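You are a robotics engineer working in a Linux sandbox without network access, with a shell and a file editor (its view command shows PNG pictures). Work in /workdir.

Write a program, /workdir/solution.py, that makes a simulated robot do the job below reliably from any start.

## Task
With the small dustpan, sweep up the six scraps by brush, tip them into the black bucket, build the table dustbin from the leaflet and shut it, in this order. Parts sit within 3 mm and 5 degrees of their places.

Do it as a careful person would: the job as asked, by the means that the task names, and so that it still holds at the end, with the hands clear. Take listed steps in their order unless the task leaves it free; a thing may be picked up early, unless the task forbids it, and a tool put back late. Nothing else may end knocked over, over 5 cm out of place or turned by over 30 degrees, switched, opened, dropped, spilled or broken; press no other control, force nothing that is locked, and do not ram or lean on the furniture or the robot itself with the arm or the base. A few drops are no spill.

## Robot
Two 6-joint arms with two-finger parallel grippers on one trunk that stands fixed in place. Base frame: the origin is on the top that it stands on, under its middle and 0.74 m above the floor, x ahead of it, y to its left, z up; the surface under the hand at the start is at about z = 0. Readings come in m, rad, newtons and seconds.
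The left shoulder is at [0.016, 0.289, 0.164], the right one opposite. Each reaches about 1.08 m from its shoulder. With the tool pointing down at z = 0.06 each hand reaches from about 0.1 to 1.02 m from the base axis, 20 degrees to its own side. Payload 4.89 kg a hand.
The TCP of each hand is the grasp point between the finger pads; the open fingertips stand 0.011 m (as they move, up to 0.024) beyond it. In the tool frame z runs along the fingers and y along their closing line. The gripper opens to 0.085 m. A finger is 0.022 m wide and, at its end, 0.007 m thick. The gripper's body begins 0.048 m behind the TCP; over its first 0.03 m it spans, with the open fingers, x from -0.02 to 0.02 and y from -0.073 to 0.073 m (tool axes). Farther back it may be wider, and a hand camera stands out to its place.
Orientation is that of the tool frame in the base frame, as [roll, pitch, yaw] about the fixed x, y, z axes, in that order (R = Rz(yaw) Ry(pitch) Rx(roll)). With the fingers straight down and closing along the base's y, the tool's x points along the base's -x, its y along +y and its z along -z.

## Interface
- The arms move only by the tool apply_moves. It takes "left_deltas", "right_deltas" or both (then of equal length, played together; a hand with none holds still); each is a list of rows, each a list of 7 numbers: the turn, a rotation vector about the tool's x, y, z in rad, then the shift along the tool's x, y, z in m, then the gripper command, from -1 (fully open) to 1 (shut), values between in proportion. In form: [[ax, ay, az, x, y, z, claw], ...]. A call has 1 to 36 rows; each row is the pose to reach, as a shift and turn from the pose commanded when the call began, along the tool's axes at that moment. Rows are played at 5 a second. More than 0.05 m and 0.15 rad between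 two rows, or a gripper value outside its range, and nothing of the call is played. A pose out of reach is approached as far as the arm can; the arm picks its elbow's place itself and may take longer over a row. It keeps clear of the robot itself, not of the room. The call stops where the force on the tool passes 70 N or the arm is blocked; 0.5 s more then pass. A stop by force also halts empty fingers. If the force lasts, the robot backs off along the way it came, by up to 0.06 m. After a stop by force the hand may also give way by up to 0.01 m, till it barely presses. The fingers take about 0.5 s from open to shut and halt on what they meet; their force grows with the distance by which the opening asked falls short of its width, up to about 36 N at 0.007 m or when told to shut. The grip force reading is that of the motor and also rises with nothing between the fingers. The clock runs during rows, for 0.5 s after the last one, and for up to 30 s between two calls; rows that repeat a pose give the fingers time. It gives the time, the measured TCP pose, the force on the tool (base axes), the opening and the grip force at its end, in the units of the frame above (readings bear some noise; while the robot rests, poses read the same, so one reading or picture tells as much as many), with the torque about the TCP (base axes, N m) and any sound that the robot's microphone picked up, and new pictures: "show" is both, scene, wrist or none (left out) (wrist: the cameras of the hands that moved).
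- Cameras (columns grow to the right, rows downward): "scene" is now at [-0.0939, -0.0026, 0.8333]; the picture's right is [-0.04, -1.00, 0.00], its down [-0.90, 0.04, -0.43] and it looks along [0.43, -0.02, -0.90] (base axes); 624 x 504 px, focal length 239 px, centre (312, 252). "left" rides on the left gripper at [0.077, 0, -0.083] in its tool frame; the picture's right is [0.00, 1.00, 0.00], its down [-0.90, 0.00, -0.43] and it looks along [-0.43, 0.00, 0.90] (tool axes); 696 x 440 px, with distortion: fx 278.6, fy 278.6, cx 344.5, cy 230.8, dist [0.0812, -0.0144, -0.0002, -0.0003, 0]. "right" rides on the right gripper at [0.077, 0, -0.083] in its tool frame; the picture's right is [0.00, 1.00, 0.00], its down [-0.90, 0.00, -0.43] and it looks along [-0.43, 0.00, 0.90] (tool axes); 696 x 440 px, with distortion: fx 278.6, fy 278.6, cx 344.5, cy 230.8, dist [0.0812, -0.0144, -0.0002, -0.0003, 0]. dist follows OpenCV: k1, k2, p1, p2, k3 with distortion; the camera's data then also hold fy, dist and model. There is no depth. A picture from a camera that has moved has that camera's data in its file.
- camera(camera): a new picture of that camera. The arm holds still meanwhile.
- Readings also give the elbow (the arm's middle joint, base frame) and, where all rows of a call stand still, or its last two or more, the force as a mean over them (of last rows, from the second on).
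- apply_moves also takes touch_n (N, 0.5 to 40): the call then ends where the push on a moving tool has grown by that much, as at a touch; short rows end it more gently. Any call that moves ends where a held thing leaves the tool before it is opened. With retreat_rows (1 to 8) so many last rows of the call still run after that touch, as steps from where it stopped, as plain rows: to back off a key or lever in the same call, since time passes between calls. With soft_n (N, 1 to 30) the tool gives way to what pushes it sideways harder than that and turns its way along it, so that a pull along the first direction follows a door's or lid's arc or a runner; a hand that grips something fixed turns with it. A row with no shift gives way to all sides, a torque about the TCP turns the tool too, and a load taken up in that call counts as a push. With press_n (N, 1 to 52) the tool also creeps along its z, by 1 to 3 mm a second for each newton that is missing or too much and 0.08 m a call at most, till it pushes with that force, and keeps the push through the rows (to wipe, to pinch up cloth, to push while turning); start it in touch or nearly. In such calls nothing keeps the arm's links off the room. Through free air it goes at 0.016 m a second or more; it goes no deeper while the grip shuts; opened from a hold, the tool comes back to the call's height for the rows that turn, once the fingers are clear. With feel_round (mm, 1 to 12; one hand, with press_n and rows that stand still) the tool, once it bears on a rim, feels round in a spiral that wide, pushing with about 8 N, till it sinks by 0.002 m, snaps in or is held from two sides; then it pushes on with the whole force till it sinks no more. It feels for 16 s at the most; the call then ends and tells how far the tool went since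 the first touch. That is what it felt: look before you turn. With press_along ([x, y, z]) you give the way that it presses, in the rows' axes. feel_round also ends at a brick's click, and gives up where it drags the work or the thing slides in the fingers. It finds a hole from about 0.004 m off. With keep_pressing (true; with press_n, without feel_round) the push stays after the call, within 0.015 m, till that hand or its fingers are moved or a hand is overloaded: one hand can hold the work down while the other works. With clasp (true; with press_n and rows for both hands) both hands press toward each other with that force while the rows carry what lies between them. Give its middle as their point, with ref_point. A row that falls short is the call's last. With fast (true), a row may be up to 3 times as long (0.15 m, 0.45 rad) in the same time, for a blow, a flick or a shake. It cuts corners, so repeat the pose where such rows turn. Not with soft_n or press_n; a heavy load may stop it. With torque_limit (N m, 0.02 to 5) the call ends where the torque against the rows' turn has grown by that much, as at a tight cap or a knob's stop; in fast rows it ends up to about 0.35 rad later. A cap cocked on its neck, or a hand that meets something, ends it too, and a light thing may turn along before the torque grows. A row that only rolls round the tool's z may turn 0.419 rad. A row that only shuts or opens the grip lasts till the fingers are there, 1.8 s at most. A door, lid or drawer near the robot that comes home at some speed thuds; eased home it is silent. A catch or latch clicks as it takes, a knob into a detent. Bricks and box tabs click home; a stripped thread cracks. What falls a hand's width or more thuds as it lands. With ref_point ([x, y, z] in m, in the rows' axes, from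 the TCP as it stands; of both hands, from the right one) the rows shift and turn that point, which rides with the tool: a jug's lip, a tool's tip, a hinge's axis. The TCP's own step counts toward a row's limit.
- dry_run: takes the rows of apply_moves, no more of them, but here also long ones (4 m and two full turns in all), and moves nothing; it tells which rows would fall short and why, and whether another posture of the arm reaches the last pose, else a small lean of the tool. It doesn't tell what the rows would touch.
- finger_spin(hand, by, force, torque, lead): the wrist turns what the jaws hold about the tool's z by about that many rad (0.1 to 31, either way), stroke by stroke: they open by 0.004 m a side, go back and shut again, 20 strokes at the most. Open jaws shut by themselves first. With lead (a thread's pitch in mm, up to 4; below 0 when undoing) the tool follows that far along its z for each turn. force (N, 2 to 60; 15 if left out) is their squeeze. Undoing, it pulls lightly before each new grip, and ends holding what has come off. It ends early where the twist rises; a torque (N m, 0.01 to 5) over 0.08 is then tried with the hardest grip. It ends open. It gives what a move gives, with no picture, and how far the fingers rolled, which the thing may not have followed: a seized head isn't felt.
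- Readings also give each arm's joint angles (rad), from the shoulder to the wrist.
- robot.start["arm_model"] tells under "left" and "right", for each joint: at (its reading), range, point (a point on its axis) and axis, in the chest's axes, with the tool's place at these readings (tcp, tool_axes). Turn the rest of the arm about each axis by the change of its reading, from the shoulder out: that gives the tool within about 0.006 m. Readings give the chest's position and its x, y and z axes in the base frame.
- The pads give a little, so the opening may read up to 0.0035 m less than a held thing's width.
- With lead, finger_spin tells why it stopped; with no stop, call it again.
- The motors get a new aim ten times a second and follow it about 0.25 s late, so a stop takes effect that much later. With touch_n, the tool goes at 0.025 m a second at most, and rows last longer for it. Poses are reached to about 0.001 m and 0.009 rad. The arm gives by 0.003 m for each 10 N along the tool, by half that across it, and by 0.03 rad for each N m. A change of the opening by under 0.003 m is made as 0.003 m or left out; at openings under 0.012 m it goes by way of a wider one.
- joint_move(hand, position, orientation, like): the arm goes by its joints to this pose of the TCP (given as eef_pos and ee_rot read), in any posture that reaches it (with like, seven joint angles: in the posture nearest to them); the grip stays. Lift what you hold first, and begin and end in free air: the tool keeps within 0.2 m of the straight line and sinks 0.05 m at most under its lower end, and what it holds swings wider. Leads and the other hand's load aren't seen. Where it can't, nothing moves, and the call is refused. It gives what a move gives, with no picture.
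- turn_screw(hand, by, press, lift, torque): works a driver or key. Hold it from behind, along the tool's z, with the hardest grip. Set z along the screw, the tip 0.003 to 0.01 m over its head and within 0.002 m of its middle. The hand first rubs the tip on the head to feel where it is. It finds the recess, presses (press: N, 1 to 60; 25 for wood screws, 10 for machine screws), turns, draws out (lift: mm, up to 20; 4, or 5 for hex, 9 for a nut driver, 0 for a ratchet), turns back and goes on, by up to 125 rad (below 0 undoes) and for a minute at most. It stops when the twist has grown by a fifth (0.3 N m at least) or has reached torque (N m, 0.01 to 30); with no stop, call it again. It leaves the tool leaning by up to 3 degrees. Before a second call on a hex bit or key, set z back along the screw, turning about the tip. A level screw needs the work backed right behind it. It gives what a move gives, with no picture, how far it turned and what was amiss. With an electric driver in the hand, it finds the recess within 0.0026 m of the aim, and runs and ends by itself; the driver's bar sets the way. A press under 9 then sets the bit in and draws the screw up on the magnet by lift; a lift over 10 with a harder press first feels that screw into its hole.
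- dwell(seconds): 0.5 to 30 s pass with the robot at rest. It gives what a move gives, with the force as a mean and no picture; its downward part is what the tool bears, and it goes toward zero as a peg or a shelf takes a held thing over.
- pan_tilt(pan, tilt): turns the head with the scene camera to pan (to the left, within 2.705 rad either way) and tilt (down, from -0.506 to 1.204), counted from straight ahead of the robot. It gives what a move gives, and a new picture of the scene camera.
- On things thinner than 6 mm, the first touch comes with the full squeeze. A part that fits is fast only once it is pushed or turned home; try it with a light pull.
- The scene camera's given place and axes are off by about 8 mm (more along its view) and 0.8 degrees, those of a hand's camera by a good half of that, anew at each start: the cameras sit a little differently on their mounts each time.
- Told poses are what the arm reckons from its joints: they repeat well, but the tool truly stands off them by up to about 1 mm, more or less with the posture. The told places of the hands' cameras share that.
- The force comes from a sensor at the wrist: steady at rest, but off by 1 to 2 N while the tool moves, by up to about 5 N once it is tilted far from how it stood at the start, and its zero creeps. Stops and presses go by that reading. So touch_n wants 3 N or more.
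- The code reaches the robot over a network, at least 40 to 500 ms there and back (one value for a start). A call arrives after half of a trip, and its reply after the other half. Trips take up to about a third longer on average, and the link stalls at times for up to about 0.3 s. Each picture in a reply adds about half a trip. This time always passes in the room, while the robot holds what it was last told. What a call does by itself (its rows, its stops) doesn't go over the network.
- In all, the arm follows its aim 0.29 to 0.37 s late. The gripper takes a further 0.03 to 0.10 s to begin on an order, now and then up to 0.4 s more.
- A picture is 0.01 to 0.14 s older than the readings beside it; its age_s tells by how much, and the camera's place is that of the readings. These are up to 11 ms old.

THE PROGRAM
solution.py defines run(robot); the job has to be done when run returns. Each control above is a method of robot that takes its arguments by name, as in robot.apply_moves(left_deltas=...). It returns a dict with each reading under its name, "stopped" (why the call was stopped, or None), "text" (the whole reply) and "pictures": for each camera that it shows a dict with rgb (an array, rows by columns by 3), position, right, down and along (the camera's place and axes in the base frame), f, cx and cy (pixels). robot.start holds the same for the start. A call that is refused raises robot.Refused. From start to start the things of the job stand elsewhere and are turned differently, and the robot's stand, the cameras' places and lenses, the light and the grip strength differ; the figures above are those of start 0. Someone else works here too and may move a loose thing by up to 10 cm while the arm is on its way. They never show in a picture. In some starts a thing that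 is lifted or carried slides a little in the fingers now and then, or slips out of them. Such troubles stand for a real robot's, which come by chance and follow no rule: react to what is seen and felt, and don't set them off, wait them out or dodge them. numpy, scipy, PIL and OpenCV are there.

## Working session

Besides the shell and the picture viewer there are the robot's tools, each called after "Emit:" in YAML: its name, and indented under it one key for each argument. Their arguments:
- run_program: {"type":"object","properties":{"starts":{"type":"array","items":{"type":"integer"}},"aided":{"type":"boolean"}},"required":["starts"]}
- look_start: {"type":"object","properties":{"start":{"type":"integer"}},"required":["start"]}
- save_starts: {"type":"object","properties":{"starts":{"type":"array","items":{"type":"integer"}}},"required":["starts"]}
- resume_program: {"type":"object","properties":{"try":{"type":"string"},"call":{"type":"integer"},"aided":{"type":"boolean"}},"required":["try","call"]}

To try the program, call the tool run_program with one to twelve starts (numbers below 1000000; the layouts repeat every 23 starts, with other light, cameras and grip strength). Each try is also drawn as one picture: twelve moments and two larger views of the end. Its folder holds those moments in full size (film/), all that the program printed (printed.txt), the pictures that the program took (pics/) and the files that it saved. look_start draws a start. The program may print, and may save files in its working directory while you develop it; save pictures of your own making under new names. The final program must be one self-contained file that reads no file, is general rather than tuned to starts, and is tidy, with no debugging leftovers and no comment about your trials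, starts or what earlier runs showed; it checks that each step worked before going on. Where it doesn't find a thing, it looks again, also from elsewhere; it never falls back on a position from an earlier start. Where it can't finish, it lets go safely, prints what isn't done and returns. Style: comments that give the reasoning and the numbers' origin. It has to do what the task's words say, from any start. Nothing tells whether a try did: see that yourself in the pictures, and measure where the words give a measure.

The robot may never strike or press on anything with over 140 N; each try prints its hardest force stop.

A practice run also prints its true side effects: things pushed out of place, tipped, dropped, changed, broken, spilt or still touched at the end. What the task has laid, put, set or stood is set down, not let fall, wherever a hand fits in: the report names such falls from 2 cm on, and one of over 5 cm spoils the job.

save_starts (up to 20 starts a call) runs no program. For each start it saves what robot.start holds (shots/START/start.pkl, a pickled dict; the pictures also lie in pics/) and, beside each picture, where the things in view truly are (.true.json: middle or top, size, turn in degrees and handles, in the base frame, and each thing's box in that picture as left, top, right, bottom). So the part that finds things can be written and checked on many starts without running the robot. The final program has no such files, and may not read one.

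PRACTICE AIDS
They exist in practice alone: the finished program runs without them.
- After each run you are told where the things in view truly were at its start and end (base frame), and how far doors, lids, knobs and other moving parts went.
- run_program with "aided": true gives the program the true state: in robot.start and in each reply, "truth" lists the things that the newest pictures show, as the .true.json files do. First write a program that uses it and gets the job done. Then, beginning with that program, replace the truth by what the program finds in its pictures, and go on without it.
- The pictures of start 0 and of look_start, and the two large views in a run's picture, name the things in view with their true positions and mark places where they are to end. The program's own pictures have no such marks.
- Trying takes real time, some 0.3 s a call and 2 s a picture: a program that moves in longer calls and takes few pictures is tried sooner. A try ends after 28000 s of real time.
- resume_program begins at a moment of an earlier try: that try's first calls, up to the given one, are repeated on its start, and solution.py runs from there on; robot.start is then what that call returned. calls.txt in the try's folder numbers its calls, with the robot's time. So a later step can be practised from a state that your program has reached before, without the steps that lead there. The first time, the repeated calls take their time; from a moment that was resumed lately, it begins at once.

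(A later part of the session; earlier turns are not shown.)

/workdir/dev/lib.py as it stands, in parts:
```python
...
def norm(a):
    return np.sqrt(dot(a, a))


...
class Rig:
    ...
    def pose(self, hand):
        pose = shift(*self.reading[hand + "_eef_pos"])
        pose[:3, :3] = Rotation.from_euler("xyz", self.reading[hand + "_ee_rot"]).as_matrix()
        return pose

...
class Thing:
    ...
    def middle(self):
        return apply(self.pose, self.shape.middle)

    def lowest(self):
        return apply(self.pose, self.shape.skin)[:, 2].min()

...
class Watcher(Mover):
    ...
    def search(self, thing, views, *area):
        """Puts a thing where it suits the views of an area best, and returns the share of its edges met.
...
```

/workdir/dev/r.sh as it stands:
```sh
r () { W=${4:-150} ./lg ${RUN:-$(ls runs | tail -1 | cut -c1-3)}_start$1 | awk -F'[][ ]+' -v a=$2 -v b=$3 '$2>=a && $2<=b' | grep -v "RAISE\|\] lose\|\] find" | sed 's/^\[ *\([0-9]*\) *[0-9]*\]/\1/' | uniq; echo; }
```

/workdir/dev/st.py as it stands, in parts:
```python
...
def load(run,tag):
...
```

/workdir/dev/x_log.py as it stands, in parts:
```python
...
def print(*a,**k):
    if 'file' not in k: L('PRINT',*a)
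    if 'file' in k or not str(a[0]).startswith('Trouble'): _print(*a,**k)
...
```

View /workdir/runs/062_start44/film.png

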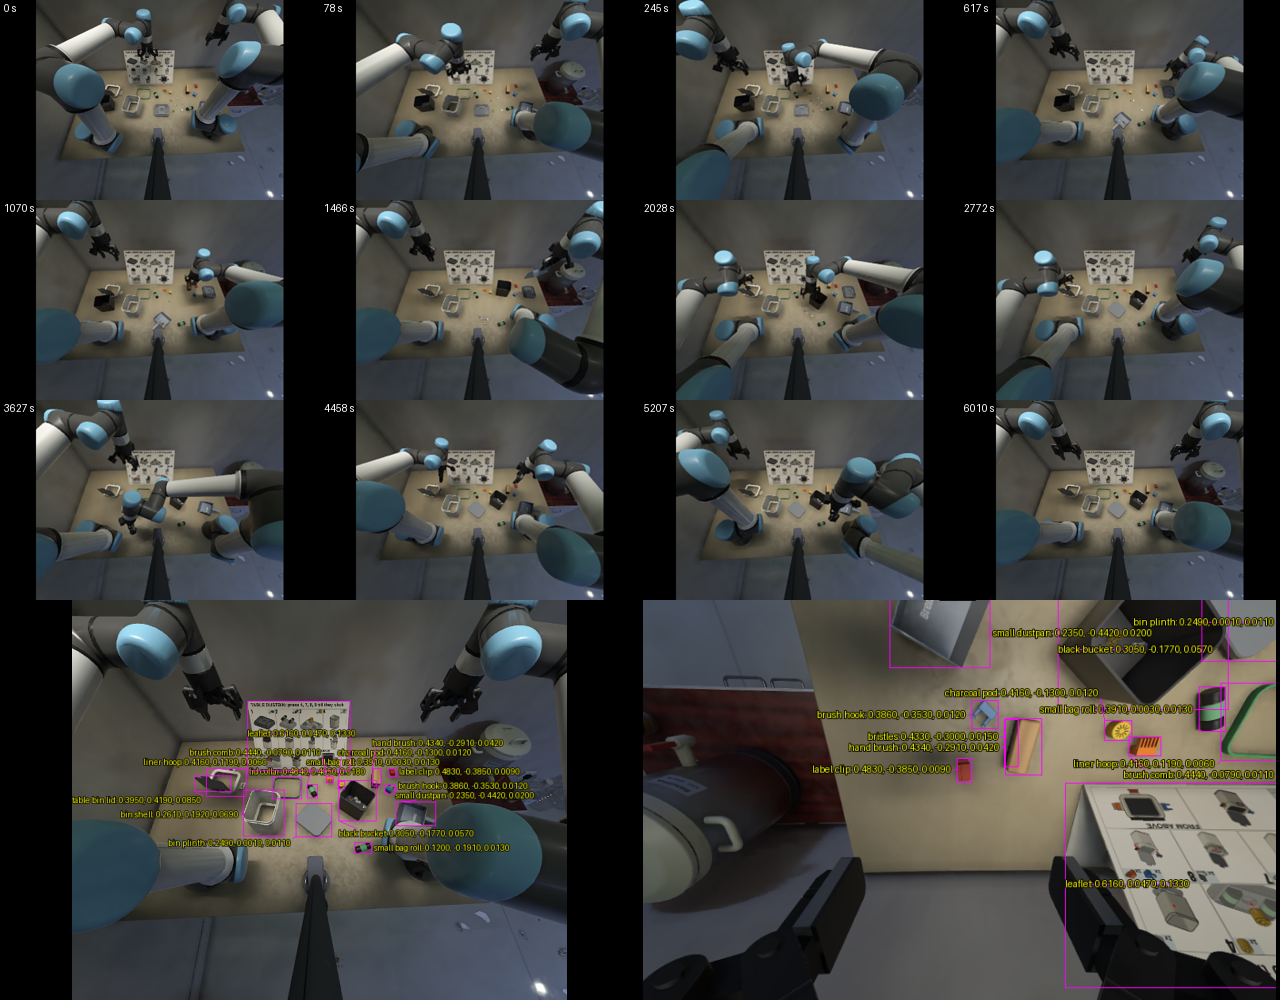

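```bash
cd /workdir; cat dev/st.py; cat > dev/drops.py <<'EOF'
import sys,glob,re,os
sys.path.insert(0,'/workdir/dev')
from st import *
for d in sorted(glob.glob('/workdir/runs/05[6-8]_start*')+glob.glob('/workdir/runs/062_start*')):
    if not os.path.exists(d+'/log.txt'): continue
    L=open(d+'/log.txt').read().split('\n')
    for i,l in enumerate(L):
        if 'STOPPED' in l and 'left the tool' in l and 'INJECT' not in l:
            c=int(l[1:5]); f=glob.glob(f'{d}/at{c}_*.pkl')
            if not f: continue
            try: j=load(os.path.basename(d),os.path.basename(f[0])[2:-4])
            except Exception as e: print(d,c,e); continue
            j=j[0] if isinstance(j,tuple) else j
            h='left' if 'left hand' in l else 'right'; t=j.load[h]
            if not t: continue
            nxt=next((m for m in L[i:] if f'fallen {t.name}' in m),''); loc=next((m for m in L[i:] if f'locate {t.name}' in m),'')
            g=lambda m:re.search(r'(\d\.\d+) \((\S+) (\S+) (\S+) y\S+ t(\S+)\)',m)
            a,b=g(loc),g(nxt); r=b if b and a and float(b[1])>float(a[1])+0.08 else a
            o=j.origin[h]; m=t.middle()
            print(os.path.basename(d)[:3],os.path.basename(d)[9:],c,t.name,f'low {t.lowest()*1000:.0f} from {norm(t.pose[:2,3]-o[:2,3])*1000:.0f} to {norm(t.pose[:2,3]-j.goal[h][:2,3])*1000:.0f} goalz {j.goal[h][2,3]*1000:.0f}', r and f'-> s{r[1]} moved {math.hypot(float(r[2])-t.pose[0,3]*1000,float(r[3])-t.pose[1,3]*1000):.0f} z{float(r[4]):.0f} t{float(r[5]):.0f}')
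EOF
cd dev; python3 drops.py
```

```text
# a Builder in the state of a recorded look
from lk import *
import fake
def state(run,pic,snap=None):
    LK=looks(run); d=LK[pic]; v,T=view_of(d); r=fake.Robot(0); j=Builder(r); j.things=T; j.table=j.named('table')
    for t in j.named('plinth').group()*bool(j.named('plinth').riders): t.loose=False
    for h in HANDS:
        p=next((LK[k]['fingers'] for k in sorted(LK,reverse=True) if k<=pic and LK[k]['hand']==h and k==pic),WAITING[h])
        r.r[h+'_eef_pos']=p[:3,3]; r.r[h+'_ee_rot']=Rotation.from_matrix(p[:3,:3]).as_euler('xyz')
    j.reading=r.r; return j,v,d

def load(run,tag):
    import lib
    f=glob.glob(f'/workdir/runs/{run}/at{tag}*.pkl')[0]; d=pickle.load(open(f,'rb'))
    T=[Thing(n,getattr(lib,s) if s else Shape([Prism(200,180,0,150)]),p) for n,s,p,_,_ in d['T']]
    def dec(x):
        if not isinstance(x,tuple): return x
        if x[0]=='@T': return T[x[1]]
        if x[0]=='@N': return getattr(lib,x[1])(*map(dec,x[2]))
        if x[0]=='@L': return (list if x[1]=='list' else tuple)(map(dec,x[2]))
        return {dec(a):dec(b) for a,b in x[1]}
    for t,(_,_,_,loose,r) in zip(T,d['T']): t.loose=loose; t.riders=dec(r)
    r=fake.Robot(0); j=fake.Job(r,0); vars(j).update(dec(d['job'])); r.r=j.reading; j.true=np.array([t.pose[:3,3] for t in j.scraps()]).reshape(-1,3)
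    for h in HANDS: r.width[h]=j.gap(h) if j.load[h] else 0
    return j,d['name'],dec(d['a']),dec(d['k'])
057 12 831 hoop low 169 from 1 to 192 goalz 158 -> s0.59 moved 60 z0 t0
057 16 384 pan low 64 from 70 to 85 goalz 0 -> s0.53 moved 18 z-0 t0
057 16 1293 hoop low 25 from 1 to 204 goalz 158 -> s0.7 moved 1 z0 t0
057 19 1052 label low 84 from 260 to 12 goalz 10 -> s0.63 moved 21 z10 t90
057 21 417 bucket low 175 from 1 to 566 goalz 0 -> s0.74 moved 42 z0 t0
057 21 713 pod low 85 from 95 to 185 goalz 12 -> s0.77 moved 54 z0 t0
057 21 1119 collar low 182 from 348 to 187 goalz 141 -> s0.45 moved 77 z0 t0
057 21 1233 hook low 206 from 515 to 61 goalz 147 -> s0.57 moved 115 z7 t90
057 22 219 brush low 55 from 1 to 195 goalz 4 -> s0.59 moved 1 z-0 t0
057 22 636 roll low 55 from 55 to 90 goalz 12 -> s0.49 moved 7 z0 t0
058 29 840 collar low 210 from 271 to 201 goalz 141 -> s0.41 moved 266 z34 t6
058 30 130 brush low 54 from 1 to 125 goalz 4 -> s0.54 moved 24 z-0 t0
058 30 1474 comb low 89 from 0 to 341 goalz 148 -> s0.63 moved 31 z7 t90
058 30 1544 comb low 218 from 217 to 146 goalz 148 -> s0.62 moved 143 z5 t42
058 33 504 brush low 192 from 61 to 143 goalz 4 -> s0.39 moved 288 z28 t46
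058 35 639 hoop low 107 from 1 to 187 goalz 158 -> s0.61 moved 1 z-0 t0
058 35 707 collar low 196 from 0 to 425 goalz 141 -> s0.45 moved 34 z0 t0
058 35 791 collar low 196 from 2 to 437 goalz 141 -> s0.46 moved 39 z-0 t0
062 37 272 brush low 320 from 127 to 377 goalz 4 -> s0.65 moved 39 z1 t2
062 39 119 pan low 55 from 0 to 155 goalz 0 -> s0.57 moved 2 z-0 t0
062 39 547 pan low 56 from 59 to 129 goalz 0 -> s0.56 moved 12 z-0 t0
062 39 1062 hook low 211 from 226 to 254 goalz 148 -> s0.54 moved 62 z7 t90
062 39 1119 hook low 68 from 366 to 30 goalz 7 -> s0.57 moved 5 z7 t90
062 41 105 pan low 24 from 1 to 107 goalz 0 -> s0.54 moved 4 z0 t0
062 41 1266 label low 55 from 214 to 0 goalz 10 -> s0.7 moved 7 z10 t89
062 41 1361 label low 223 from 190 to 51 goalz 147 -> s0.47 moved 105 z7 t90
062 41 1614 label low 122 from 0 to 215 goalz 147 -> s0.54 moved 183 z10 t90
062 42 85 plinth low 86 from 466 to 80 goalz 0 -> s0.64 moved 86 z0 t0
062 42 409 brush low 180 from 106 to 222 goalz 4 -> s0.65 moved 14 z0 t2
062 42 676 roll low 47 from 262 to 0 goalz 14 -> s0.67 moved 6 z12 t1
062 42 886 hoop low 25 from 0 to 164 goalz 158 -> s0.67 moved 1 z-0 t0
062 42 1026 hook low 205 from 1 to 254 goalz 148 -> s0.52 moved 53 z10 t44
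062 43 560 pan low 25 from 1 to 158 goalz 0 -> s0.66 moved 2 z3 t2
062 43 1012 plinth low 53 from 37 to 0 goalz 0 -> s0.67 moved 11 z0 t0
062 44 86 plinth low 85 from 0 to 480 goalz 0 -> s0.61 moved 1 z-0 t0
062 44 1209 plinth low 143 from 450 to 78 goalz 0 -> s0.2 moved 87 z-0 t0
062 45 645 pod low 86 from 56 to 206 goalz 12 -> s0.61 moved 54 z0 t0
062 46 173 brush low 293 from 174 to 181 goalz 4 -> s0.59 moved 24 z0 t0
062 46 394 bucket low 55 from 1 to 483 goalz 0 -> s0.87 moved 71 z-0 t0
062 46 1038 label low 64 from 266 to 128 goalz 0 -> s0.56 moved 70 z10 t90
062 47 652 pod low 75 from 169 to 127 goalz 0 -> s0.66 moved 26 z0 t4
062 47 1281 collar low 204 from 106 to 398 goalz 141 -> s0.41 moved 84 z-0 t0
062 47 1541 comb low 92 from 141 to 238 goalz 7 -> s0.6 moved 90 z15 t90
062 47 1584 comb low 60 from 75 to 290 goalz 7 -> s0.59 moved 46 z7 t90
```

```bash
cd /workdir; . dev/r.sh; export RUN=062; r 36 935 965 190; r 42 1010 1063 170; grep -n "^94[5-9] \|^950 " runs/062_start36/calls.txt
```

```text
937 fu label pic170 0.71/134 d[-0.3 -0.1 0. ] 0.0deg (303.8 -180.1 9.6 y-58 t90.0) 
941 fu label pic171 0.73/91 d[-0.9 0.3 0.1] 0.0deg (303.6 -179.6 9.5 y-58 t89.7) 
943 hold label pic172 0.85/91 0.85/91 d[-0.1 -0.1 0. ] r[ 0.1 -0. -0. ] (302.9 -179.8 34.3 y-58 t89.7) 
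943 put right to(318.7 -169.7 0.0 y-13 t0.0)
948 hold label pic173 0.66/91 0.60/91 d[-0.5 -0.3 -0.2] r[ 0.3 -1.9 0. ] (318.1 -169.2 24.5 y-13 t1.9) 
949 STOPPED stopped in row 6 (right hand): the arm was blocked (forearm on something outside); the commanded pose is now the measured one
949 PRINT Trouble: the right hand stopped in row 6 (right hand): the arm was blocked (forearm on something outside); the commanded pose is now the measured one.
954 feel right True left [ 0.3 0.1 -10.7] F [ 0. 0. -1.]

1018 fu hook pic193 0.56/185 d[0.3 1. 0. ] 0.3deg (454.1 -199.8 0.0 y160 t0.0) 
1022 fu hook pic194 0.45/161 d[ 0.5 0.5 -0. ] 0.4deg (454.6 -198.9 -0.0 y161 t0.3) 
1024 hold hook pic195 0.62/135 0.61/135 d[-0. -0.2 -0. ] r[ 0.4 -0.1 0. ] (454.4 -199.1 25.0 y161 t0.4) 
1024 put right to(380.9 44.2 147.5 y90 t0.0) plinth
1026 STOPPED stopped in row 10 (right hand): the held thing left the tool; the commanded pose is now the measured one
1026 HEARD thud
1026 PRINT Trouble: the right hand stopped in row 10 (right hand): the held thing left the tool; the commanded pose is now the measured one.
1043 locate hook 0.4 (503.8 -222.1 4.4 y57 t38.5) 
1043 fallen hook pic 199 0.52 (500.0 -226.9 10.3 y54 t44.4) 12s
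1043 inspect hook
1057 locate hook 0.38 (514.2 -198.4 4.4 y-121 t38.5) 
1057 fallen hook pic 202 0.44 (494.9 -216.8 3.8 y7 t31.1) 9s
1057 drag hook
1057 PRINT Trouble: no hand can get at the hook.
1057 drag hook
1057 PRINT Trouble: no hand can get at the hook.
1057 drag hook
1057 PRINT Trouble: no hand can get at the hook.
1057 seat hook 0.015
1057 drag hook
1057 PRINT Trouble: no hand can get at the hook.
1057 drag hook
1057 PRINT Trouble: no hand can get at the hook.
1057 drag hook
1057 PRINT Trouble: no hand can get at the hook.
1057 PRINT Stopped: no hand can get at the hook
1063 END real 2819s cpu 472 rss 424

945:945 1695.3 s apply_moves
946:946 1700.9 s apply_moves
947:947 1703.0 s apply_moves
948:948 1703.0 s camera
949:949 1705.7 s apply_moves
950:950 1706.2 s dry_run
```

```bash
cd /workdir; . dev/r.sh; export RUN=062; r 43 120 470 150 | grep -v "grip\|feel"
```

```text
121 hold hook pic27 0.63/66 0.63/66 d[-0.4 0.5 -0.3] r[-0.3 -0.2 -0. ] (398.3 -153.6 48.3 y84 t90.1) 
125 hold hook pic28 0.66/66 0.65/66 d[-0.2 0.5 -0.1] r[-0.3 -0. -0. ] (396.8 -152.4 49.1 y83 t90.4) 
129 hold hook pic29 0.64/66 0.66/66 d[-0.2 0.3 -0.1] r[-0.2 -0. -0. ] (400.8 -151.6 48.9 y84 t89.9) 
133 hold hook pic30 0.64/66 0.66/66 d[0.1 0.1 0.1] r[-0.1 0. 0. ] (397.3 -150.5 49.2 y84 t90.1) 
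137 hold hook pic31 0.66/66 0.65/66 d[-0.2 0.4 -0.2] r[-0.3 -0. -0. ] (400.4 -153.5 48.9 y82 t89.6) 
141 hold hook pic32 0.65/66 0.66/66 d[-0.1 0.4 -0.1] r[-0.2 0.1 -0. ] (400.4 -150.9 48.4 y83 t90.2) 
144 PRINT Trouble: the hook does not go down into its place.
170 locate hook 0.52 (321.8 -394.2 -0.0 y-99 t0.0) 
170 inspect hook
182 locate hook 0.43 (321.4 -395.3 0.0 y-99 t0.0) 
182 close_on hook <right w30 c2.73 at[-19. 0. 30.] lean45>
187 fu hook pic40 0.60/145 d[-0.1 5.5 0. ] 1.6deg (321.1 -389.8 -0.0 y-97 t0.0) 
189 fu hook pic41 0.62/145 d[0.2 0.6 0. ] 0.5deg (321.2 -389.2 -0.0 y-96 t0.0) 
193 fu hook pic42 0.42/79 d[-0.9 0.7 -0.2] 0.5deg (319.8 -388.3 -0.3 y-97 t0.3) 
195 hold hook pic43 0.71/64 0.71/64 d[-0. -0.1 -0. ] r[0. 0.1 0. ] (319.8 -388.4 24.0 y-97 t0.4) 
195 put right to(401.3 -128.1 24.0 y-96 t90.0)
200 hold hook pic44 0.50/64 0.64/64 SLID d[-1.1 0.2 0.7] r[-0.7 1.3 -0.3] (401.0 -127.7 47.9 y-96 t91.3) 
204 hold hook pic45 0.62/64 0.65/64 d[0.2 0.1 0.1] r[-0. 0.4 -0. ] (401.4 -127.9 48.6 y-97 t90.5) 
210 fu hook pic46 0.40/129 d[ 0.9 -0.4 0. ] 0.1deg (402.2 -128.5 24.0 y-96 t90.0) 
210 close_on hook <right w30 c1.99 at[-19. 0. -8.] lean49>
216 fu hook pic47 0.29/173 d[7.1 0.9 0. ] 4.7deg (408.3 -127.5 24.0 y-92 t90.0) 
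218 fu hook pic48 0.31/173 d[1. 0.4 0. ] 0.6deg (409.2 -127.1 24.0 y-91 t90.0) 
222 fu hook pic49 NOT 0.28/153 d[0. 0. 0.] 0.0deg (409.3 -127.0 24.0 y-91 t90.1) 
224 hold hook pic50 0.38/92 0.46/92 d[-0.1 -0.4 0.1] r[ 0.6 -0.7 -0.5] (409.2 -127.0 48.7 y-92 t89.4) 
224 put right to(512.7 -495.7 22.7 y-142 t176.3)
229 hold hook pic51 0.25/92 0.28/92 d[-0.1 -0.4 0.1] r[ 0.6 -0.7 -0.5] (511.8 -495.5 47.7 y-144 t176.2) 
263 locate hook 0.6 (410.6 -120.1 1.9 y-92 t35.3) 
263 inspect hook
276 locate hook 0.43 (411.9 -120.5 4.4 y-94 t38.5) 
276 bring hook
276 close_on hook <right w30 c1.57 at[-19. 0. 22.] lean30>
282 fu hook pic59 0.66/87 d[-0.6 2.1 0. ] 1.9deg (410.9 -118.3 4.4 y-92 t38.5) 
286 fu hook pic60 0.56/42 d[ 0.1 -0.1 0. ] 0.0deg (410.6 -118.4 4.4 y-92 t38.4) 
288 hold hook pic61 0.81/34 0.84/34 d[0. 0.1 0.1] r[-0.2 -0. 0.1] (411.2 -118.6 29.8 y-92 t38.4) 
288 put right to(400.8 -128.0 24.0 y-94 t90.0)
293 hold hook pic62 0.86/34 0.88/34 d[0.1 0.2 0.1] r[-0.2 -0.1 0. ] (400.6 -128.3 48.5 y-94 t89.8) 
299 fu hook pic63 0.43/87 d[0.4 2.2 0. ] 0.1deg (401.2 -125.9 24.0 y-94 t90.0) 
299 close_on hook <right w30 c2.03 at[-13. 0. -7.] lean49>
305 fu hook pic64 0.31/173 d[7.6 0.9 0. ] 2.3deg (408.3 -125.0 24.0 y-92 t90.0) 
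307 fu hook pic65 0.30/173 d[-0.4 -0.3 0. ] 0.5deg (407.8 -125.3 24.0 y-91 t90.0) 
311 fu hook pic66 0.33/155 d[-0.5 0.3 -0.1] 0.2deg (407.4 -125.0 23.9 y-91 t89.9) 
313 hold hook pic67 0.39/96 0.38/96 d[-0.3 0.2 -0.3] r[-0.2 1. 0.2] (407.6 -125.7 49.3 y-91 t90.9) 
313 put right to(512.7 -495.7 22.7 y-142 t176.3)
318 hold hook pic68 0.23/96 0.25/96 d[-0.3 0.2 -0.3] r[-0.2 1. 0.2] (513.2 -494.9 47.2 y-144 t176.3) 
345 locate hook 0.52 (409.7 -120.4 4.4 y-93 t38.5) 
345 inspect hook
364 locate hook 0.45 (409.7 -120.3 4.4 y-93 t38.5) 
364 bring hook
364 close_on hook <right w30 c1.57 at[-19. 0. 22.] lean30>
370 fu hook pic76 0.66/167 d[-1. -0.8 0. ] 1.0deg (408.5 -121.1 4.4 y-92 t38.5) 
374 fu hook pic77 0.54/157 d[-0.1 0.9 -0. ] 0.7deg (408.5 -120.3 4.3 y-93 t38.3) 
376 hold hook pic78 0.82/150 0.82/150 d[0.1 0.4 0.1] r[-0.3 -0.3 -0. ] (407.8 -120.7 29.0 y-93 t38.6) 
376 put right to(400.6 -128.0 24.0 y-93 t90.0)
381 hold hook pic79 0.72/150 0.73/150 d[0.2 0.1 0.1] r[-0. 0.3 0. ] (400.5 -128.2 49.3 y-93 t89.3) 
387 fu hook pic80 0.39/167 d[ 0.6 -3.8 0. ] 0.3deg (401.2 -131.8 24.0 y-93 t90.0) 
387 close_on hook <right w30 c2.14 at[-9. 0. -4.] lean49>
393 fu hook pic81 NOT 0.26/173 d[0. 0. 0.] 0.0deg (401.2 -131.8 24.0 y-93 t90.0) 
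393 PRINT Trouble: the hook is not where it was.
413 locate hook 0.54 (401.8 -118.3 4.4 y-93 t38.5) 
413 inspect hook
432 locate hook 0.44 (403.6 -118.1 4.4 y-93 t38.5) 
432 bring hook
432 close_on hook <right w30 c1.56 at[-19. 0. 22.] lean30>
438 fu hook pic89 0.72/167 d[-2.5 -0.8 0. ] 1.0deg (400.8 -118.8 4.4 y-92 t38.5) 
442 fu hook pic90 0.56/157 d[-0.3 0.4 -0. ] 0.7deg (400.6 -118.5 4.3 y-92 t38.3) 
444 hold hook pic91 0.84/142 0.84/142 d[-0.1 0.1 0. ] r[ 0. -0.4 0. ] (400.4 -118.4 30.2 y-92 t38.7) 
444 put right to(400.5 -128.0 24.0 y-93 t90.0)
449 hold hook pic92 0.76/142 0.76/142 d[ 0.2 -0.1 0.1] r[-0. 0.4 -0. ] (400.7 -128.4 48.6 y-92 t89.0) 
455 fu hook pic93 0.39/167 d[ 0.5 -4.4 0. ] 0.8deg (401.2 -132.4 24.0 y-93 t90.0) 
455 close_on hook <right w30 c2.08 at[-19. 0. -8.] lean49>
461 fu hook pic94 NOT 0.27/173 d[ 0. -0. 0.] 0.0deg (401.2 -132.4 24.0 y-93 t90.0) 
461 PRINT Trouble: the hook is not where it was.
```

```bash
cd /workdir; . dev/r.sh; export RUN=062; r 43 60 121 150 | grep -v "grip"; r 43 461 560 150 | grep -v "grip\|feel\|hold"; cat src/54_search.py
```

```text
61 locate shell 0.55 (214.0 118.2 0.0 y-2 t0.0) 
61 locate bucket 0.74 (233.0 251.6 -0.0 y-7 t0.0) 
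61 locate hoop 0.61 (446.0 68.5 0.0 y-88 t0.0) 
61 locate plinth 0.59 (219.6 -129.7 0.0 y-69 t0.0) 
61 locate collar 0.48 (483.3 313.3 0.0 y41 t0.0) 
61 locate pan 0.57 (448.2 -539.5 0.0 y105 t0.0) 
61 locate brush 0.51 (434.3 -390.7 0.0 y-10 t0.0) 
61 locate roll 0.56 (353.7 -96.1 0.0 y-63 t0.0) 
61 locate roll 0.57 (229.6 -1.4 0.0 y60 t0.0) 
61 locate pod 0.67 (312.6 -12.4 0.0 y1 t0.0) 
61 locate comb 0.63 (465.2 -163.9 -0.0 y-168 t0.0) 
61 locate hook 0.52 (321.9 -391.7 22.7 y83 t176.3) 
61 locate label 0.52 (474.3 -353.2 9.6 y99 t90.0) 
74 scraps pic 15 [(303, -348), (281, -278), (417, -302), (345, -294), (379, -244), (369, -346)]
74 ==== 1 sweep the scraps into the bucket (real 337s)
74 set_up 0.0
74 put_aside hook
74 bring hook 0
74 inspect hook
86 locate hook 0.42 (322.0 -394.0 0.0 y-96 t0.0) 
86 bring hook
86 close_on hook <right w30 c2.71 at[-19. 0. 30.] lean45>
92 fu hook pic19 0.58/145 d[0.5 4.8 0. ] 1.2deg (322.7 -389.2 0.0 y-98 t0.0) 
94 fu hook pic20 0.59/138 d[-0.5 -3.9 0. ] 0.2deg (322.2 -393.1 0.0 y-97 t0.0) 
96 fu hook pic21 0.59/145 d[1. 3.9 0. ] 0.6deg (323.2 -389.2 0.0 y-98 t0.0) 
101 fu hook pic22 0.32/83 d[ 1.3 1. -0.4] 0.7deg (325.2 -388.4 -0.2 y-97 t0.5) 
103 hold hook pic23 0.75/66 0.75/66 d[ 0.2 -0.1 0.2] r[0. 0.2 0. ] (324.8 -388.1 24.5 y-97 t0.4) 
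103 put right to(398.7 -151.9 24.0 y84 t90.0)
109 hold hook pic24 0.65/66 0.66/66 d[-0.3 0.7 -0.2] r[-0.4 -0.1 -0. ] (398.5 -152.0 49.3 y84 t89.8) 
111 feel right True left [ 0.2 -0.2 -10.3] F [-1. -0. 1.]
113 hold hook pic25 0.67/66 0.66/66 d[-0.2 0. -0.1] r[ 0.1 -0. -0. ] (399.4 -151.9 49.0 y84 t90.3) 
115 feel right True left [ -0.3 -0.5 -10.4] F [-1. 0. 1.]
117 hold hook pic26 0.65/66 0.67/66 d[-0.4 0.2 -0.3] r[-0.2 -0.1 -0. ] (398.6 -149.8 48.9 y84 t89.8) 
119 feel right True left [ -0.4 -0.4 -10.6] F [-1. 0. 1.]
121 hold hook pic27 0.63/66 0.63/66 d[-0.4 0.5 -0.3] r[-0.3 -0.2 -0. ] (398.3 -153.6 48.3 y84 t90.1) 

461 fu hook pic94 NOT 0.27/173 d[ 0. -0. 0.] 0.0deg (401.2 -132.4 24.0 y-93 t90.0) 
461 PRINT Trouble: the hook is not where it was.
481 locate hook 0.52 (402.2 -116.4 4.4 y-93 t38.5) 
481 inspect hook
500 locate hook 0.44 (402.2 -116.1 4.4 y-93 t38.5) 
500 bring hook
500 close_on hook <right w30 c1.62 at[-19. 0. 22.] lean30>
506 fu hook pic102 0.70/167 d[-0.9 -0.8 0. ] 1.2deg (401.0 -116.9 4.4 y-92 t38.5) 
510 fu hook pic103 0.59/158 d[-0.4 0.4 -0. ] 0.9deg (400.5 -116.4 4.3 y-93 t38.5) 
512 put right to(400.6 -128.0 24.0 y-93 t90.0)
523 fu hook pic106 0.38/167 d[-0.2 -5.5 0. ] 0.6deg (400.6 -133.5 24.0 y-94 t90.0) 
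523 close_on hook <right w30 c2.10 at[-13. 0. -7.] lean49>
529 fu hook pic107 NOT 0.26/173 d[0. 0. 0.] 0.0deg (400.6 -133.5 24.0 y-94 t90.0) 
529 PRINT Trouble: the hook is not where it was.
529 set_up 0.25
550 locate hook 0.54 (402.0 -117.1 4.4 y-94 t38.5) 
550 bring pan
550 close_on pan <right w18 c0.22 at[ 0. 120. 44.] lean0>
555 fu pan pic112 0.56/293 d[-1.9 -1.8 0. ] 0.1deg (446.3 -541.4 0.0 y105 t0.0) 
559 fu pan pic113 0.42/230 d[0.6 1.2 0.4] 0.3deg (447.4 -540.9 1.4 y105 t0.5) 
560 STOPPED stopped in row 7 (right hand): the held thing left the tool; the commanded pose is now the measured one
560 PRINT Trouble: the right hand stopped in row 7 (right hand): the held thing left the tool; the commanded pose is now the measured one.

# ---------------------------------------------------------------------------------------
# Searching. Pictures from several places are laid over each other in a level plane: what
# really lies at that height coincides, and all else blurs.
# ---------------------------------------------------------------------------------------

class Chart:
    """A part of the table (middle, size and cell in m) as these views show it. A faint edge counts half."""

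    def __init__(self, views, table, middle, size, cell, faint=1.3 * FAINT_EDGE):
        counts = [fft.next_fast_len(math.ceil(length / cell)) for length in np.broadcast_to(size, 2)]
        axes = [centre + (np.arange(count) - count // 2) * cell for centre, count in zip(middle, counts)]
        self.views, self.table, self.cell, self.faint = views, table, cell, faint
        self.grid = np.stack(np.meshgrid(*axes, [0.0], indexing="ij"), -1)[:, :, 0].astype("f4")
        self.spectra = {}

    def layers(self, height, bare=False):
        """For each view: the view, its tones in the plane at this height, and where they count."""
        for view in self.views:
            pixels = view.pixels(self.grid + height * UP)
            valid = view.inside(pixels) & (sample(view.bare if bare else view.free * view.unclaimed, pixels, cv2.INTER_NEAREST) > 0)
            if valid.any():
                yield view, sample(view.tones, pixels), valid

    def spectrum(self, height):
        """The Fourier transform of the edges at this height. An edge is a complex number with
        twice its angle, so that its two sides add up while clutter cancels."""
        if height not in self.spectra:
            total, count = np.zeros(self.grid.shape[:2], "c8"), 1.0
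            for _, tones, valid in self.layers(height):
                gx, gy = (cv2.Sobel(tones, -1, *order, scale=1 / 8) for order in ((0, 1), (1, 0)))
                xx, xy, yy = dot(gx, gx), dot(gx, gy), dot(gy, gy)
                total += valid * (yy - xx - 2j * xy) / (xx + yy + self.faint ** 2)
                count = count + valid
            self.spectra[height] = fft.fft2(ndimage.gaussian_filter(total / count, 0.7).astype("c8"))
        return self.spectra[height]

    def places(self, shape, rest, yaws, count):
        """The likeliest places, as (score, pose), of a shape that lies in this rest."""
        thing = Thing("", shape, rest)
        points, tangents = apply(rest, shape.points), shape.tangents @ rest[:3, :3].T
        eyes = [(x * shape.radius, y * shape.radius, 0.45) for x, y in ((-1.5, 0), (1.5, 0), (0, -1.5), (0, 1.5))]
        weight = sum(1.0 - hidden(points, np.array(eye), [thing]) for eye in eyes)
        weight *= (np.abs(tangents[:, 2]) < 0.3) & (np.abs(shape.normals @ rest[2, :3]) < 0.08)
        level = np.rint(points[:, 2] / (2 * self.cell)).astype(int)
        levels = sorted(set(level), key=lambda k: -weight[level == k].sum())[:7 if tilt_of(rest) else 3]
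        weight /= weight[np.isin(level, levels)].sum()
        best, best_yaw = np.full(self.grid.shape[:2], -1.0, "f4"), np.zeros(self.grid.shape[:2])
        for yaw in yaws:
            cells = np.rint(apply(turn(z=yaw), points)[:, :2] / self.cell).astype(int) % best.shape
            edge = weight * np.exp(2j * (np.arctan2(tangents[:, 1], tangents[:, 0]) + yaw))
            product = 0
            for k in levels:
                stamp = np.zeros(best.shape, "c8")
                np.add.at(stamp, tuple(cells[level == k].T), edge[level == k])
                height = round(np.average(points[level == k, 2], weights=weight[level == k] + 1e-9), 3)
                product = product + self.spectrum(height) * fft.fft2(stamp).conj()
            score = fft.ifft2(product).real
            best_yaw[score > best] = yaw
            best = np.maximum(best, score)
        return [(best[cell], flat(*self.grid[cell][:2], best_yaw[cell]) @ rest)
                for cell in peaks(best, min(shape.radius / 2, 0.03) / self.cell)[:count]]

    def spots(self, tint, height):
        """Where patches of this tint lie at this height, the clearest first."""
        total, seen = np.zeros(self.grid.shape[:2], "f4"), 1.0
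        for view, tones, valid in self.layers(height, bare=True):
            total += valid * likeness(tones[..., 1:] - view.table_tint, tint)
            seen = seen + valid
        score = ndimage.gaussian_filter(total / seen, 0.006 / self.cell)
        return [self.grid[cell] + height * UP for cell in peaks(score, 0.02 / self.cell)[:8] if score[cell] > 0.08]

    def ring(self):
        """The pose of the hoop, however it has come to rest: poses drawn at random are bred until
        they lie on green in all views."""
        maps = [ndimage.distance_transform_edt(view.bare * likeness(view.tones[..., 1:] - view.table_tint, GREEN) < 0.5).astype("f4")
                for view in self.views]
        points, count = RANDOM.permutation(HOOP.skin)[:40] - HOOP.middle, 3000
        poses = np.tile(np.eye(4), (count, 1, 1))
        poses[:, :3, 3] = RANDOM.uniform(self.grid[0, 0], self.grid[-1, -1] + 0.17 * UP, (count, 3))
        poses[:, :3, :3] = Rotation.from_euler("xyz", RANDOM.normal(0, (0.6, 0.6, 3), (count, 3))).as_matrix()
        for reach in np.geomspace(0.04, 0.002, 30):
            poses[:, 2, 3] -= np.minimum(carried(poses, points)[..., 2].min(1), 0)
            misfit = sum(np.minimum(sample(away, view.pixels(carried(poses, points))), 3 + 700 * reach).mean(1)
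                         for view, away in zip(self.views, maps))
            best = poses[np.argsort(misfit)[:count // 10]]
            steps = np.tile(np.eye(4), (count - len(best), 1, 1))
            steps[:, :3, 3] = RANDOM.normal(0, reach / 2, (len(steps), 3))
            steps[:, :3, :3] = Rotation.from_rotvec(RANDOM.normal(0, reach / 2 / HOOP.radius, (len(steps), 3))).as_matrix()
            poses = np.concatenate([best, np.tile(best, (9, 1, 1)) @ steps])
        # It is the same either way up.
        return best[0] @ turn(x=math.pi * (best[0][2, 2] < 0)) @ shift(*-HOOP.middle)

    def oddness(self, things, height, where):
        """How much each cell differs in tint or grain from the surface round it (0 to 1; shade
        changes neither). Only cells in "where" count."""
        points, scores = self.grid[::2, ::2].reshape(-1, 3), [np.full(where.shape, np.nan)]

        def mean(values, weight, sigma):
            weight = weight.astype("f4")[..., None]
            total = cv2.GaussianBlur(np.dstack([values * weight, weight]), (0, 0), sigma / self.cell)
            return total[..., :-1] / (total[..., -1:] + 1e-6)

        for view, tones, valid in self.layers(height, bare=True):
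            shown = (valid & where)[::2, ::2].ravel()
            shown[shown] = ~hidden(points[shown] + (height - 0.002) * UP, view.camera[:3, 3], things)
            shown = cv2.erode(shown.reshape(where[::2, ::2].shape).astype("u1"), np.ones((3, 3)))
            valid = cv2.resize(shown, where.shape[::-1], interpolation=cv2.INTER_NEAREST) > 0
            plain = valid
            for _ in range(3):
                stain = norm(mean(tones[..., 1:] - mean(tones[..., 1:], plain, 0.018), valid, 0.002))
                plain = valid * np.where(stain < 0.04, 1, 0.01)
            grain = np.abs(mean(tones[..., :1] - mean(tones[..., :1], valid, 0.004), valid, 0.001))[..., 0]
            score = mean(np.minimum(stain / 0.12 + grain / 0.3, 1)[..., None], valid, 0.002)[..., 0]
            scores.append(np.where(valid, score, np.nan))
        count = np.isfinite(scores).sum(0)
        median = np.take_along_axis(np.sort(scores, 0), np.maximum(count - 1, 0)[None] // 2, 0)[0]
        return np.where(count > 1, median, 0)      # one view alone is misled by whatever stands in front

    def footprints(self, things, spare):
        """The cells that lie under these things, or less than "spare" from that."""
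        covered = np.zeros(self.grid.shape[:2], "u1")
        for thing in things:
            for outline in thing.shape.footprints:
                cells = (apply(thing.pose, outline) - self.grid[0, 0])[:, 1::-1] / self.cell
                cv2.fillConvexPoly(covered, cv2.convexHull(np.rint(cells).astype("i4")), 1)
        return ndimage.distance_transform_edt(covered == 0) * self.cell <= spare if covered.any() else covered > 0

    def litter(self, things, least):
        """Where scraps lie on the table, the clearest first, down to the least clearness given."""
        where = inland(self.table.pose, self.grid) > 0.02
        where &= ~self.footprints([thing for thing in things if thing.lowest() < 0.02], 0.003)
        where &= from_feet(self.grid) > 0.02      # the shade round them
        # A scrap is some 18 mm across: this blur leaves it at about 0.8, and a stray edge at 0.3.
        score = ndimage.gaussian_filter(self.oddness(things, 0.006, where), 0.004 / self.cell)
        return [self.grid[cell].astype(float) for cell in peaks(score, 0.008 / self.cell) if score[cell] > least]


GREY, GREEN = np.array([(-0.07, -0.2), (-0.45, -0.11)])      # tints, counted from that of the table


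def likeness(tints, tint):
    """How well tints agree with one, from 0 to 1. Glare pales a colour but keeps its hue, so
    mainly the direction away from grey is judged."""
    hue = (tint - GREY) / norm(tint - GREY)
    along, off = (tints - GREY) @ hue, (tints - GREY) @ [hue[1], -hue[0]]
    return np.clip(along / norm(tint - GREY) * 4 - 2, 0, 1) * (np.abs(off) < 0.2 * along)


def peaks(score, spacing):
    """The cells that are highest within this many cells, the highest first."""
    cells = np.argwhere((score == ndimage.maximum_filter(score, 2 * int(spacing) + 1)) & (score > 0))
    return sorted(map(tuple, cells), key=lambda cell: -score[cell])


def resting(shape, attitude):
    """The pose in which a shape lies on the table in this attitude, with its middle over the origin."""
    lowest = apply(attitude, shape.skin)[:, 2].min() if tilt_of(attitude) > 0 else 0
    return shift(*-apply(attitude, shape.middle)[:2], -lowest) @ attitude


def clip_attitudes(shape):
    """A clip can lie on either side, or on any long face of the hull round its profile."""
    corners = cv2.convexHull(np.concatenate([shape.skin, shape.points])[:, ::2].astype("f4") / MM)[:, 0]
    corners = cv2.approxPolyDP(corners, 1.0, True)[:, 0]
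    faces = [b - a for a, b in zip(corners, np.roll(corners, -1, 0)) if norm(b - a) > 9]
    return [turn(y=math.atan2(z, x)) for x, z in faces] + [turn(x=side * math.pi / 2) for side in (-1, 1)]


class Kind:
    """How to find a kind of thing: the turn about its z after which it looks the same, its attitudes
    on the table and those into which it may topple, and for the small ones the tint."""

    def __init__(self, shape, period, attitudes=(np.eye(4),), sides=(), tint=None):
        self.shape, self.period, self.tint = shape, period * DEG, tint
        self.rests, self.sides = ([resting(shape, attitude) for attitude in some] for some in (attitudes, sides))
        # A large thing that has fallen may be propped up on another, which is 10 to 50 mm high.
        props = [turn(**{axis: angle * DEG}) for axis in "xy" for angle in (-24, -12, 12, 24) if tint is None]
        self.falls = [resting(shape, prop @ attitude) for attitude in (*attitudes, *sides) for prop in (np.eye(4), *props)]
        self.stands = self.rests if tint is None else self.falls      # in which it may be set down


SIDES = (turn(x=math.pi / 2), turn(y=math.pi / 2))
# In the order in which they are looked for: the plainest first, which then claim their places.
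KINDS = {"shell": Kind(SHELL, 180, sides=SIDES), "bucket": Kind(BUCKET, 180, sides=SIDES), "hoop": Kind(HOOP, 180),
         "plinth": Kind(PLINTH, 180),
         # The collar can lie on its open lid, or stand on that and a tenon.
         "collar": Kind(COLLAR, 360, sides=(turn(x=-87 * DEG), turn(y=106 * DEG), turn(y=-106 * DEG))),
         "pan": Kind(PAN, 360), "brush": Kind(BRUSH, 180, sides=(*SIDES, DOWN)),
         "roll": Kind(ROLL, 180, sides=SIDES[:1], tint=GREEN), "pod": Kind(POD, 5, sides=(SIDES[0], DOWN), tint=(0.09, 0.64)),
         "comb": Kind(COMB, 360, clip_attitudes(COMB), tint=(0.43, 0.72)),
         "hook": Kind(HOOK, 360, clip_attitudes(HOOK), tint=(-0.53, -0.77)),
         "label": Kind(LABEL, 360, clip_attitudes(LABEL), tint=(0.8, 0.4))}


def best_views(views, point, count=6):
    """The nearest views that show a point; after them those that may show what is round it."""
    def shows(view):
        return view.inside(view.pixels(point), 15) and view.free[tuple(view.pixels(point).astype(int)[::-1])]

    return sorted(views, key=lambda view: (not shows(view), norm(view.camera[:3, 3] - point)))[:count]


def likely_poses(thing, chart, others, fallen=False):
    """Poses that a thing might have, the likeliest first."""
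    # The half-built bin is known by the last of its large parts.
    mark = [part for part in thing.group() if part is thing or part.name in ("shell", "collar")][-1]
    kind, seat, found = KINDS[mark.name], inverse(thing.pose) @ mark.pose, []
    rests, period = (kind.falls, 2 * math.pi) if fallen else (kind.rests, kind.period)
    # What has fallen may lie on the bin.
    rivals = [other for other in others if other.loose or other.name == "roll" or not fallen]

    def vacant(point):
        tents = [other.room(point) for other in others if other.name == "leaflet"]
        return min(from_feet(point), inland(chart.table.pose, point), *tents) > 0 and all(
            norm(other.middle()[:2] - point[:2]) > min(0.4 * other.shape.radius, 0.035) for other in rivals)

    if fallen and thing.name == "hoop":
        return [pose @ turn(z=yaw) for pose in (chart.ring(), chart.ring()) for yaw in (0, math.pi / 2)]
    if kind.tint is not None:
        for height in (0.02, 0.16) if fallen else (0.02,):
            for spot in list(filter(vacant, chart.spots(kind.tint, height)))[:1]:
                for rest, yaw in itertools.product(rests, np.arange(0, period - 1e-6, 30 * DEG)):
                    thing.put(flat(*spot[:2], yaw, fallen * (height + 0.02)) @ rest)
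                    settle(thing, others)
                    share, _ = fit(thing, best_views(chart.views, spot, 4), others, (0.005, 0.005, 0.003 * fallen, 0, 0, 0.18), rounds=1)
                    found.append((share, thing.pose.copy()))
    else:
        # A shape that is nearly the same after half a turn is tried both ways.
        for rest, yaws in itertools.product(rests, np.arange(0, period - 1e-6, 5 * DEG).reshape(-1, 36)):
            places = chart.places(kind.shape, rest @ seat, yaws, 10)
            places = [(score, pose @ inverse(seat)) for score, pose in places if vacant(apply(pose, kind.shape.middle))]
            found += places[:1 if fallen else 4]
    return [pose for _, pose in sorted(found, key=lambda place: -place[0])]


def merit(thing, views, others, doubt, rounds=3):
    """Fits a thing to the views that show it best. The share of edge points met counts for less
    if few of them show; one clear view has about two thirds of those on its sharp edges."""
    share, count = fit(thing, best_views(views, thing.middle()), others, doubt, rounds=rounds)
    return share * count / math.hypot(count, 25 + 0.25 * (norm(thing.shape.normals) == 0).sum())


def locate_fallen(thing, chart, others, guesses):
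    """Puts a thing where it suits the chart's views best, in any attitude in which it rests on
    something. Returns the share of its edges met there."""
    best, best_pose = 0.0, thing.pose.copy()
    doubt, middle = np.repeat([0.005, min(0.008 / thing.shape.radius, 0.25)], 3), shift(*thing.shape.middle)
    # A fit may stop short of the truth, so the last ones begin at random round the best so far.
    for pose in guesses + likely_poses(thing, chart, others, fallen=True)[:20] + [None] * 16:
        thing.put(best_pose @ middle @ nudge(RANDOM.normal(0, doubt)) @ inverse(middle) if pose is None else pose)
        for _ in range(2):
            share = merit(thing, chart.views, others, doubt)
        if share > best and abs(clearance(thing, others)) < 0.005:
            best, best_pose = share, thing.pose.copy()
    thing.put(best_pose)
    thing.move(shift(z=max(-thing.lowest(), 0)))
    return best


def locate(thing, chart, others):
    """Puts a thing where on the table it suits the chart's views best. Returns the share of its edges met there."""
    before, fits = thing.pose.copy(), []
    for pose in likely_poses(thing, chart, others)[:12]:
        thing.put(pose)
        share = merit(thing, chart.views, others, (0.004, 0.004, 0, 0, 0, 0.1))
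        fits.append((share, thing.pose.copy()))
    if not fits:
        return 0.0
    share, pose = max(fits, key=lambda entry: entry[0])
    if KINDS[thing.name].period == math.pi and all(part.name != "collar" for part in thing.group()):
        pose = min((pose @ turn(z=flip) for flip in FLIPS), key=lambda flipped: apart(flipped, before)[1])
    # It may lean on something; that is believed only if it suits the pictures clearly better.
    thing.put(pose)
    leaning = merit(thing, chart.views, others, (0.004, 0.004, 0.003, 0.06, 0.06, 0.05), rounds=4)
    if leaning < share + 0.08 or tilt_of(thing.pose @ inverse(pose)) < 3 * DEG:
        thing.put(pose)
        leaning = share
    return leaning


def vented(pose, views):
    """Above 0 if the pod's top is up at this pose, below 0 if its plain foot is. Along circles over the
    top's slits the brightness wavers by 0.1 or more, and on the foot by 0.01."""
    angles, radii = np.meshgrid(np.arange(0, 360, 5) * DEG, (0.007, 0.009))
    circles, total = apply(pose, np.dstack([radii * np.cos(angles), radii * np.sin(angles), np.full_like(radii, POD.high[2])])), 0.0
    for view in views:
        ray = view.camera[:3, 3] - circles[0, 0]
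        if ray @ pose[:3, 2] > 0.25 * norm(ray):
            brightness = sample(view.tones, view.pixels(circles))[..., 0]
            total += min(np.std(brightness - ndimage.uniform_filter1d(brightness, 6, mode="wrap")), 0.1) - 0.035
    return total


def same_place(name, a, b, distance, angle):
    """Whether two poses of a kind of thing are alike, its symmetry allowed for."""
    middle, period, between = KINDS[name].shape.middle, KINDS[name].period, inverse(a) @ b
    return (norm(apply(a, middle) - apply(b, middle)) < distance
            and max(tilt_of(between), abs(wrap(yaw_of(between), period))) < angle)
```

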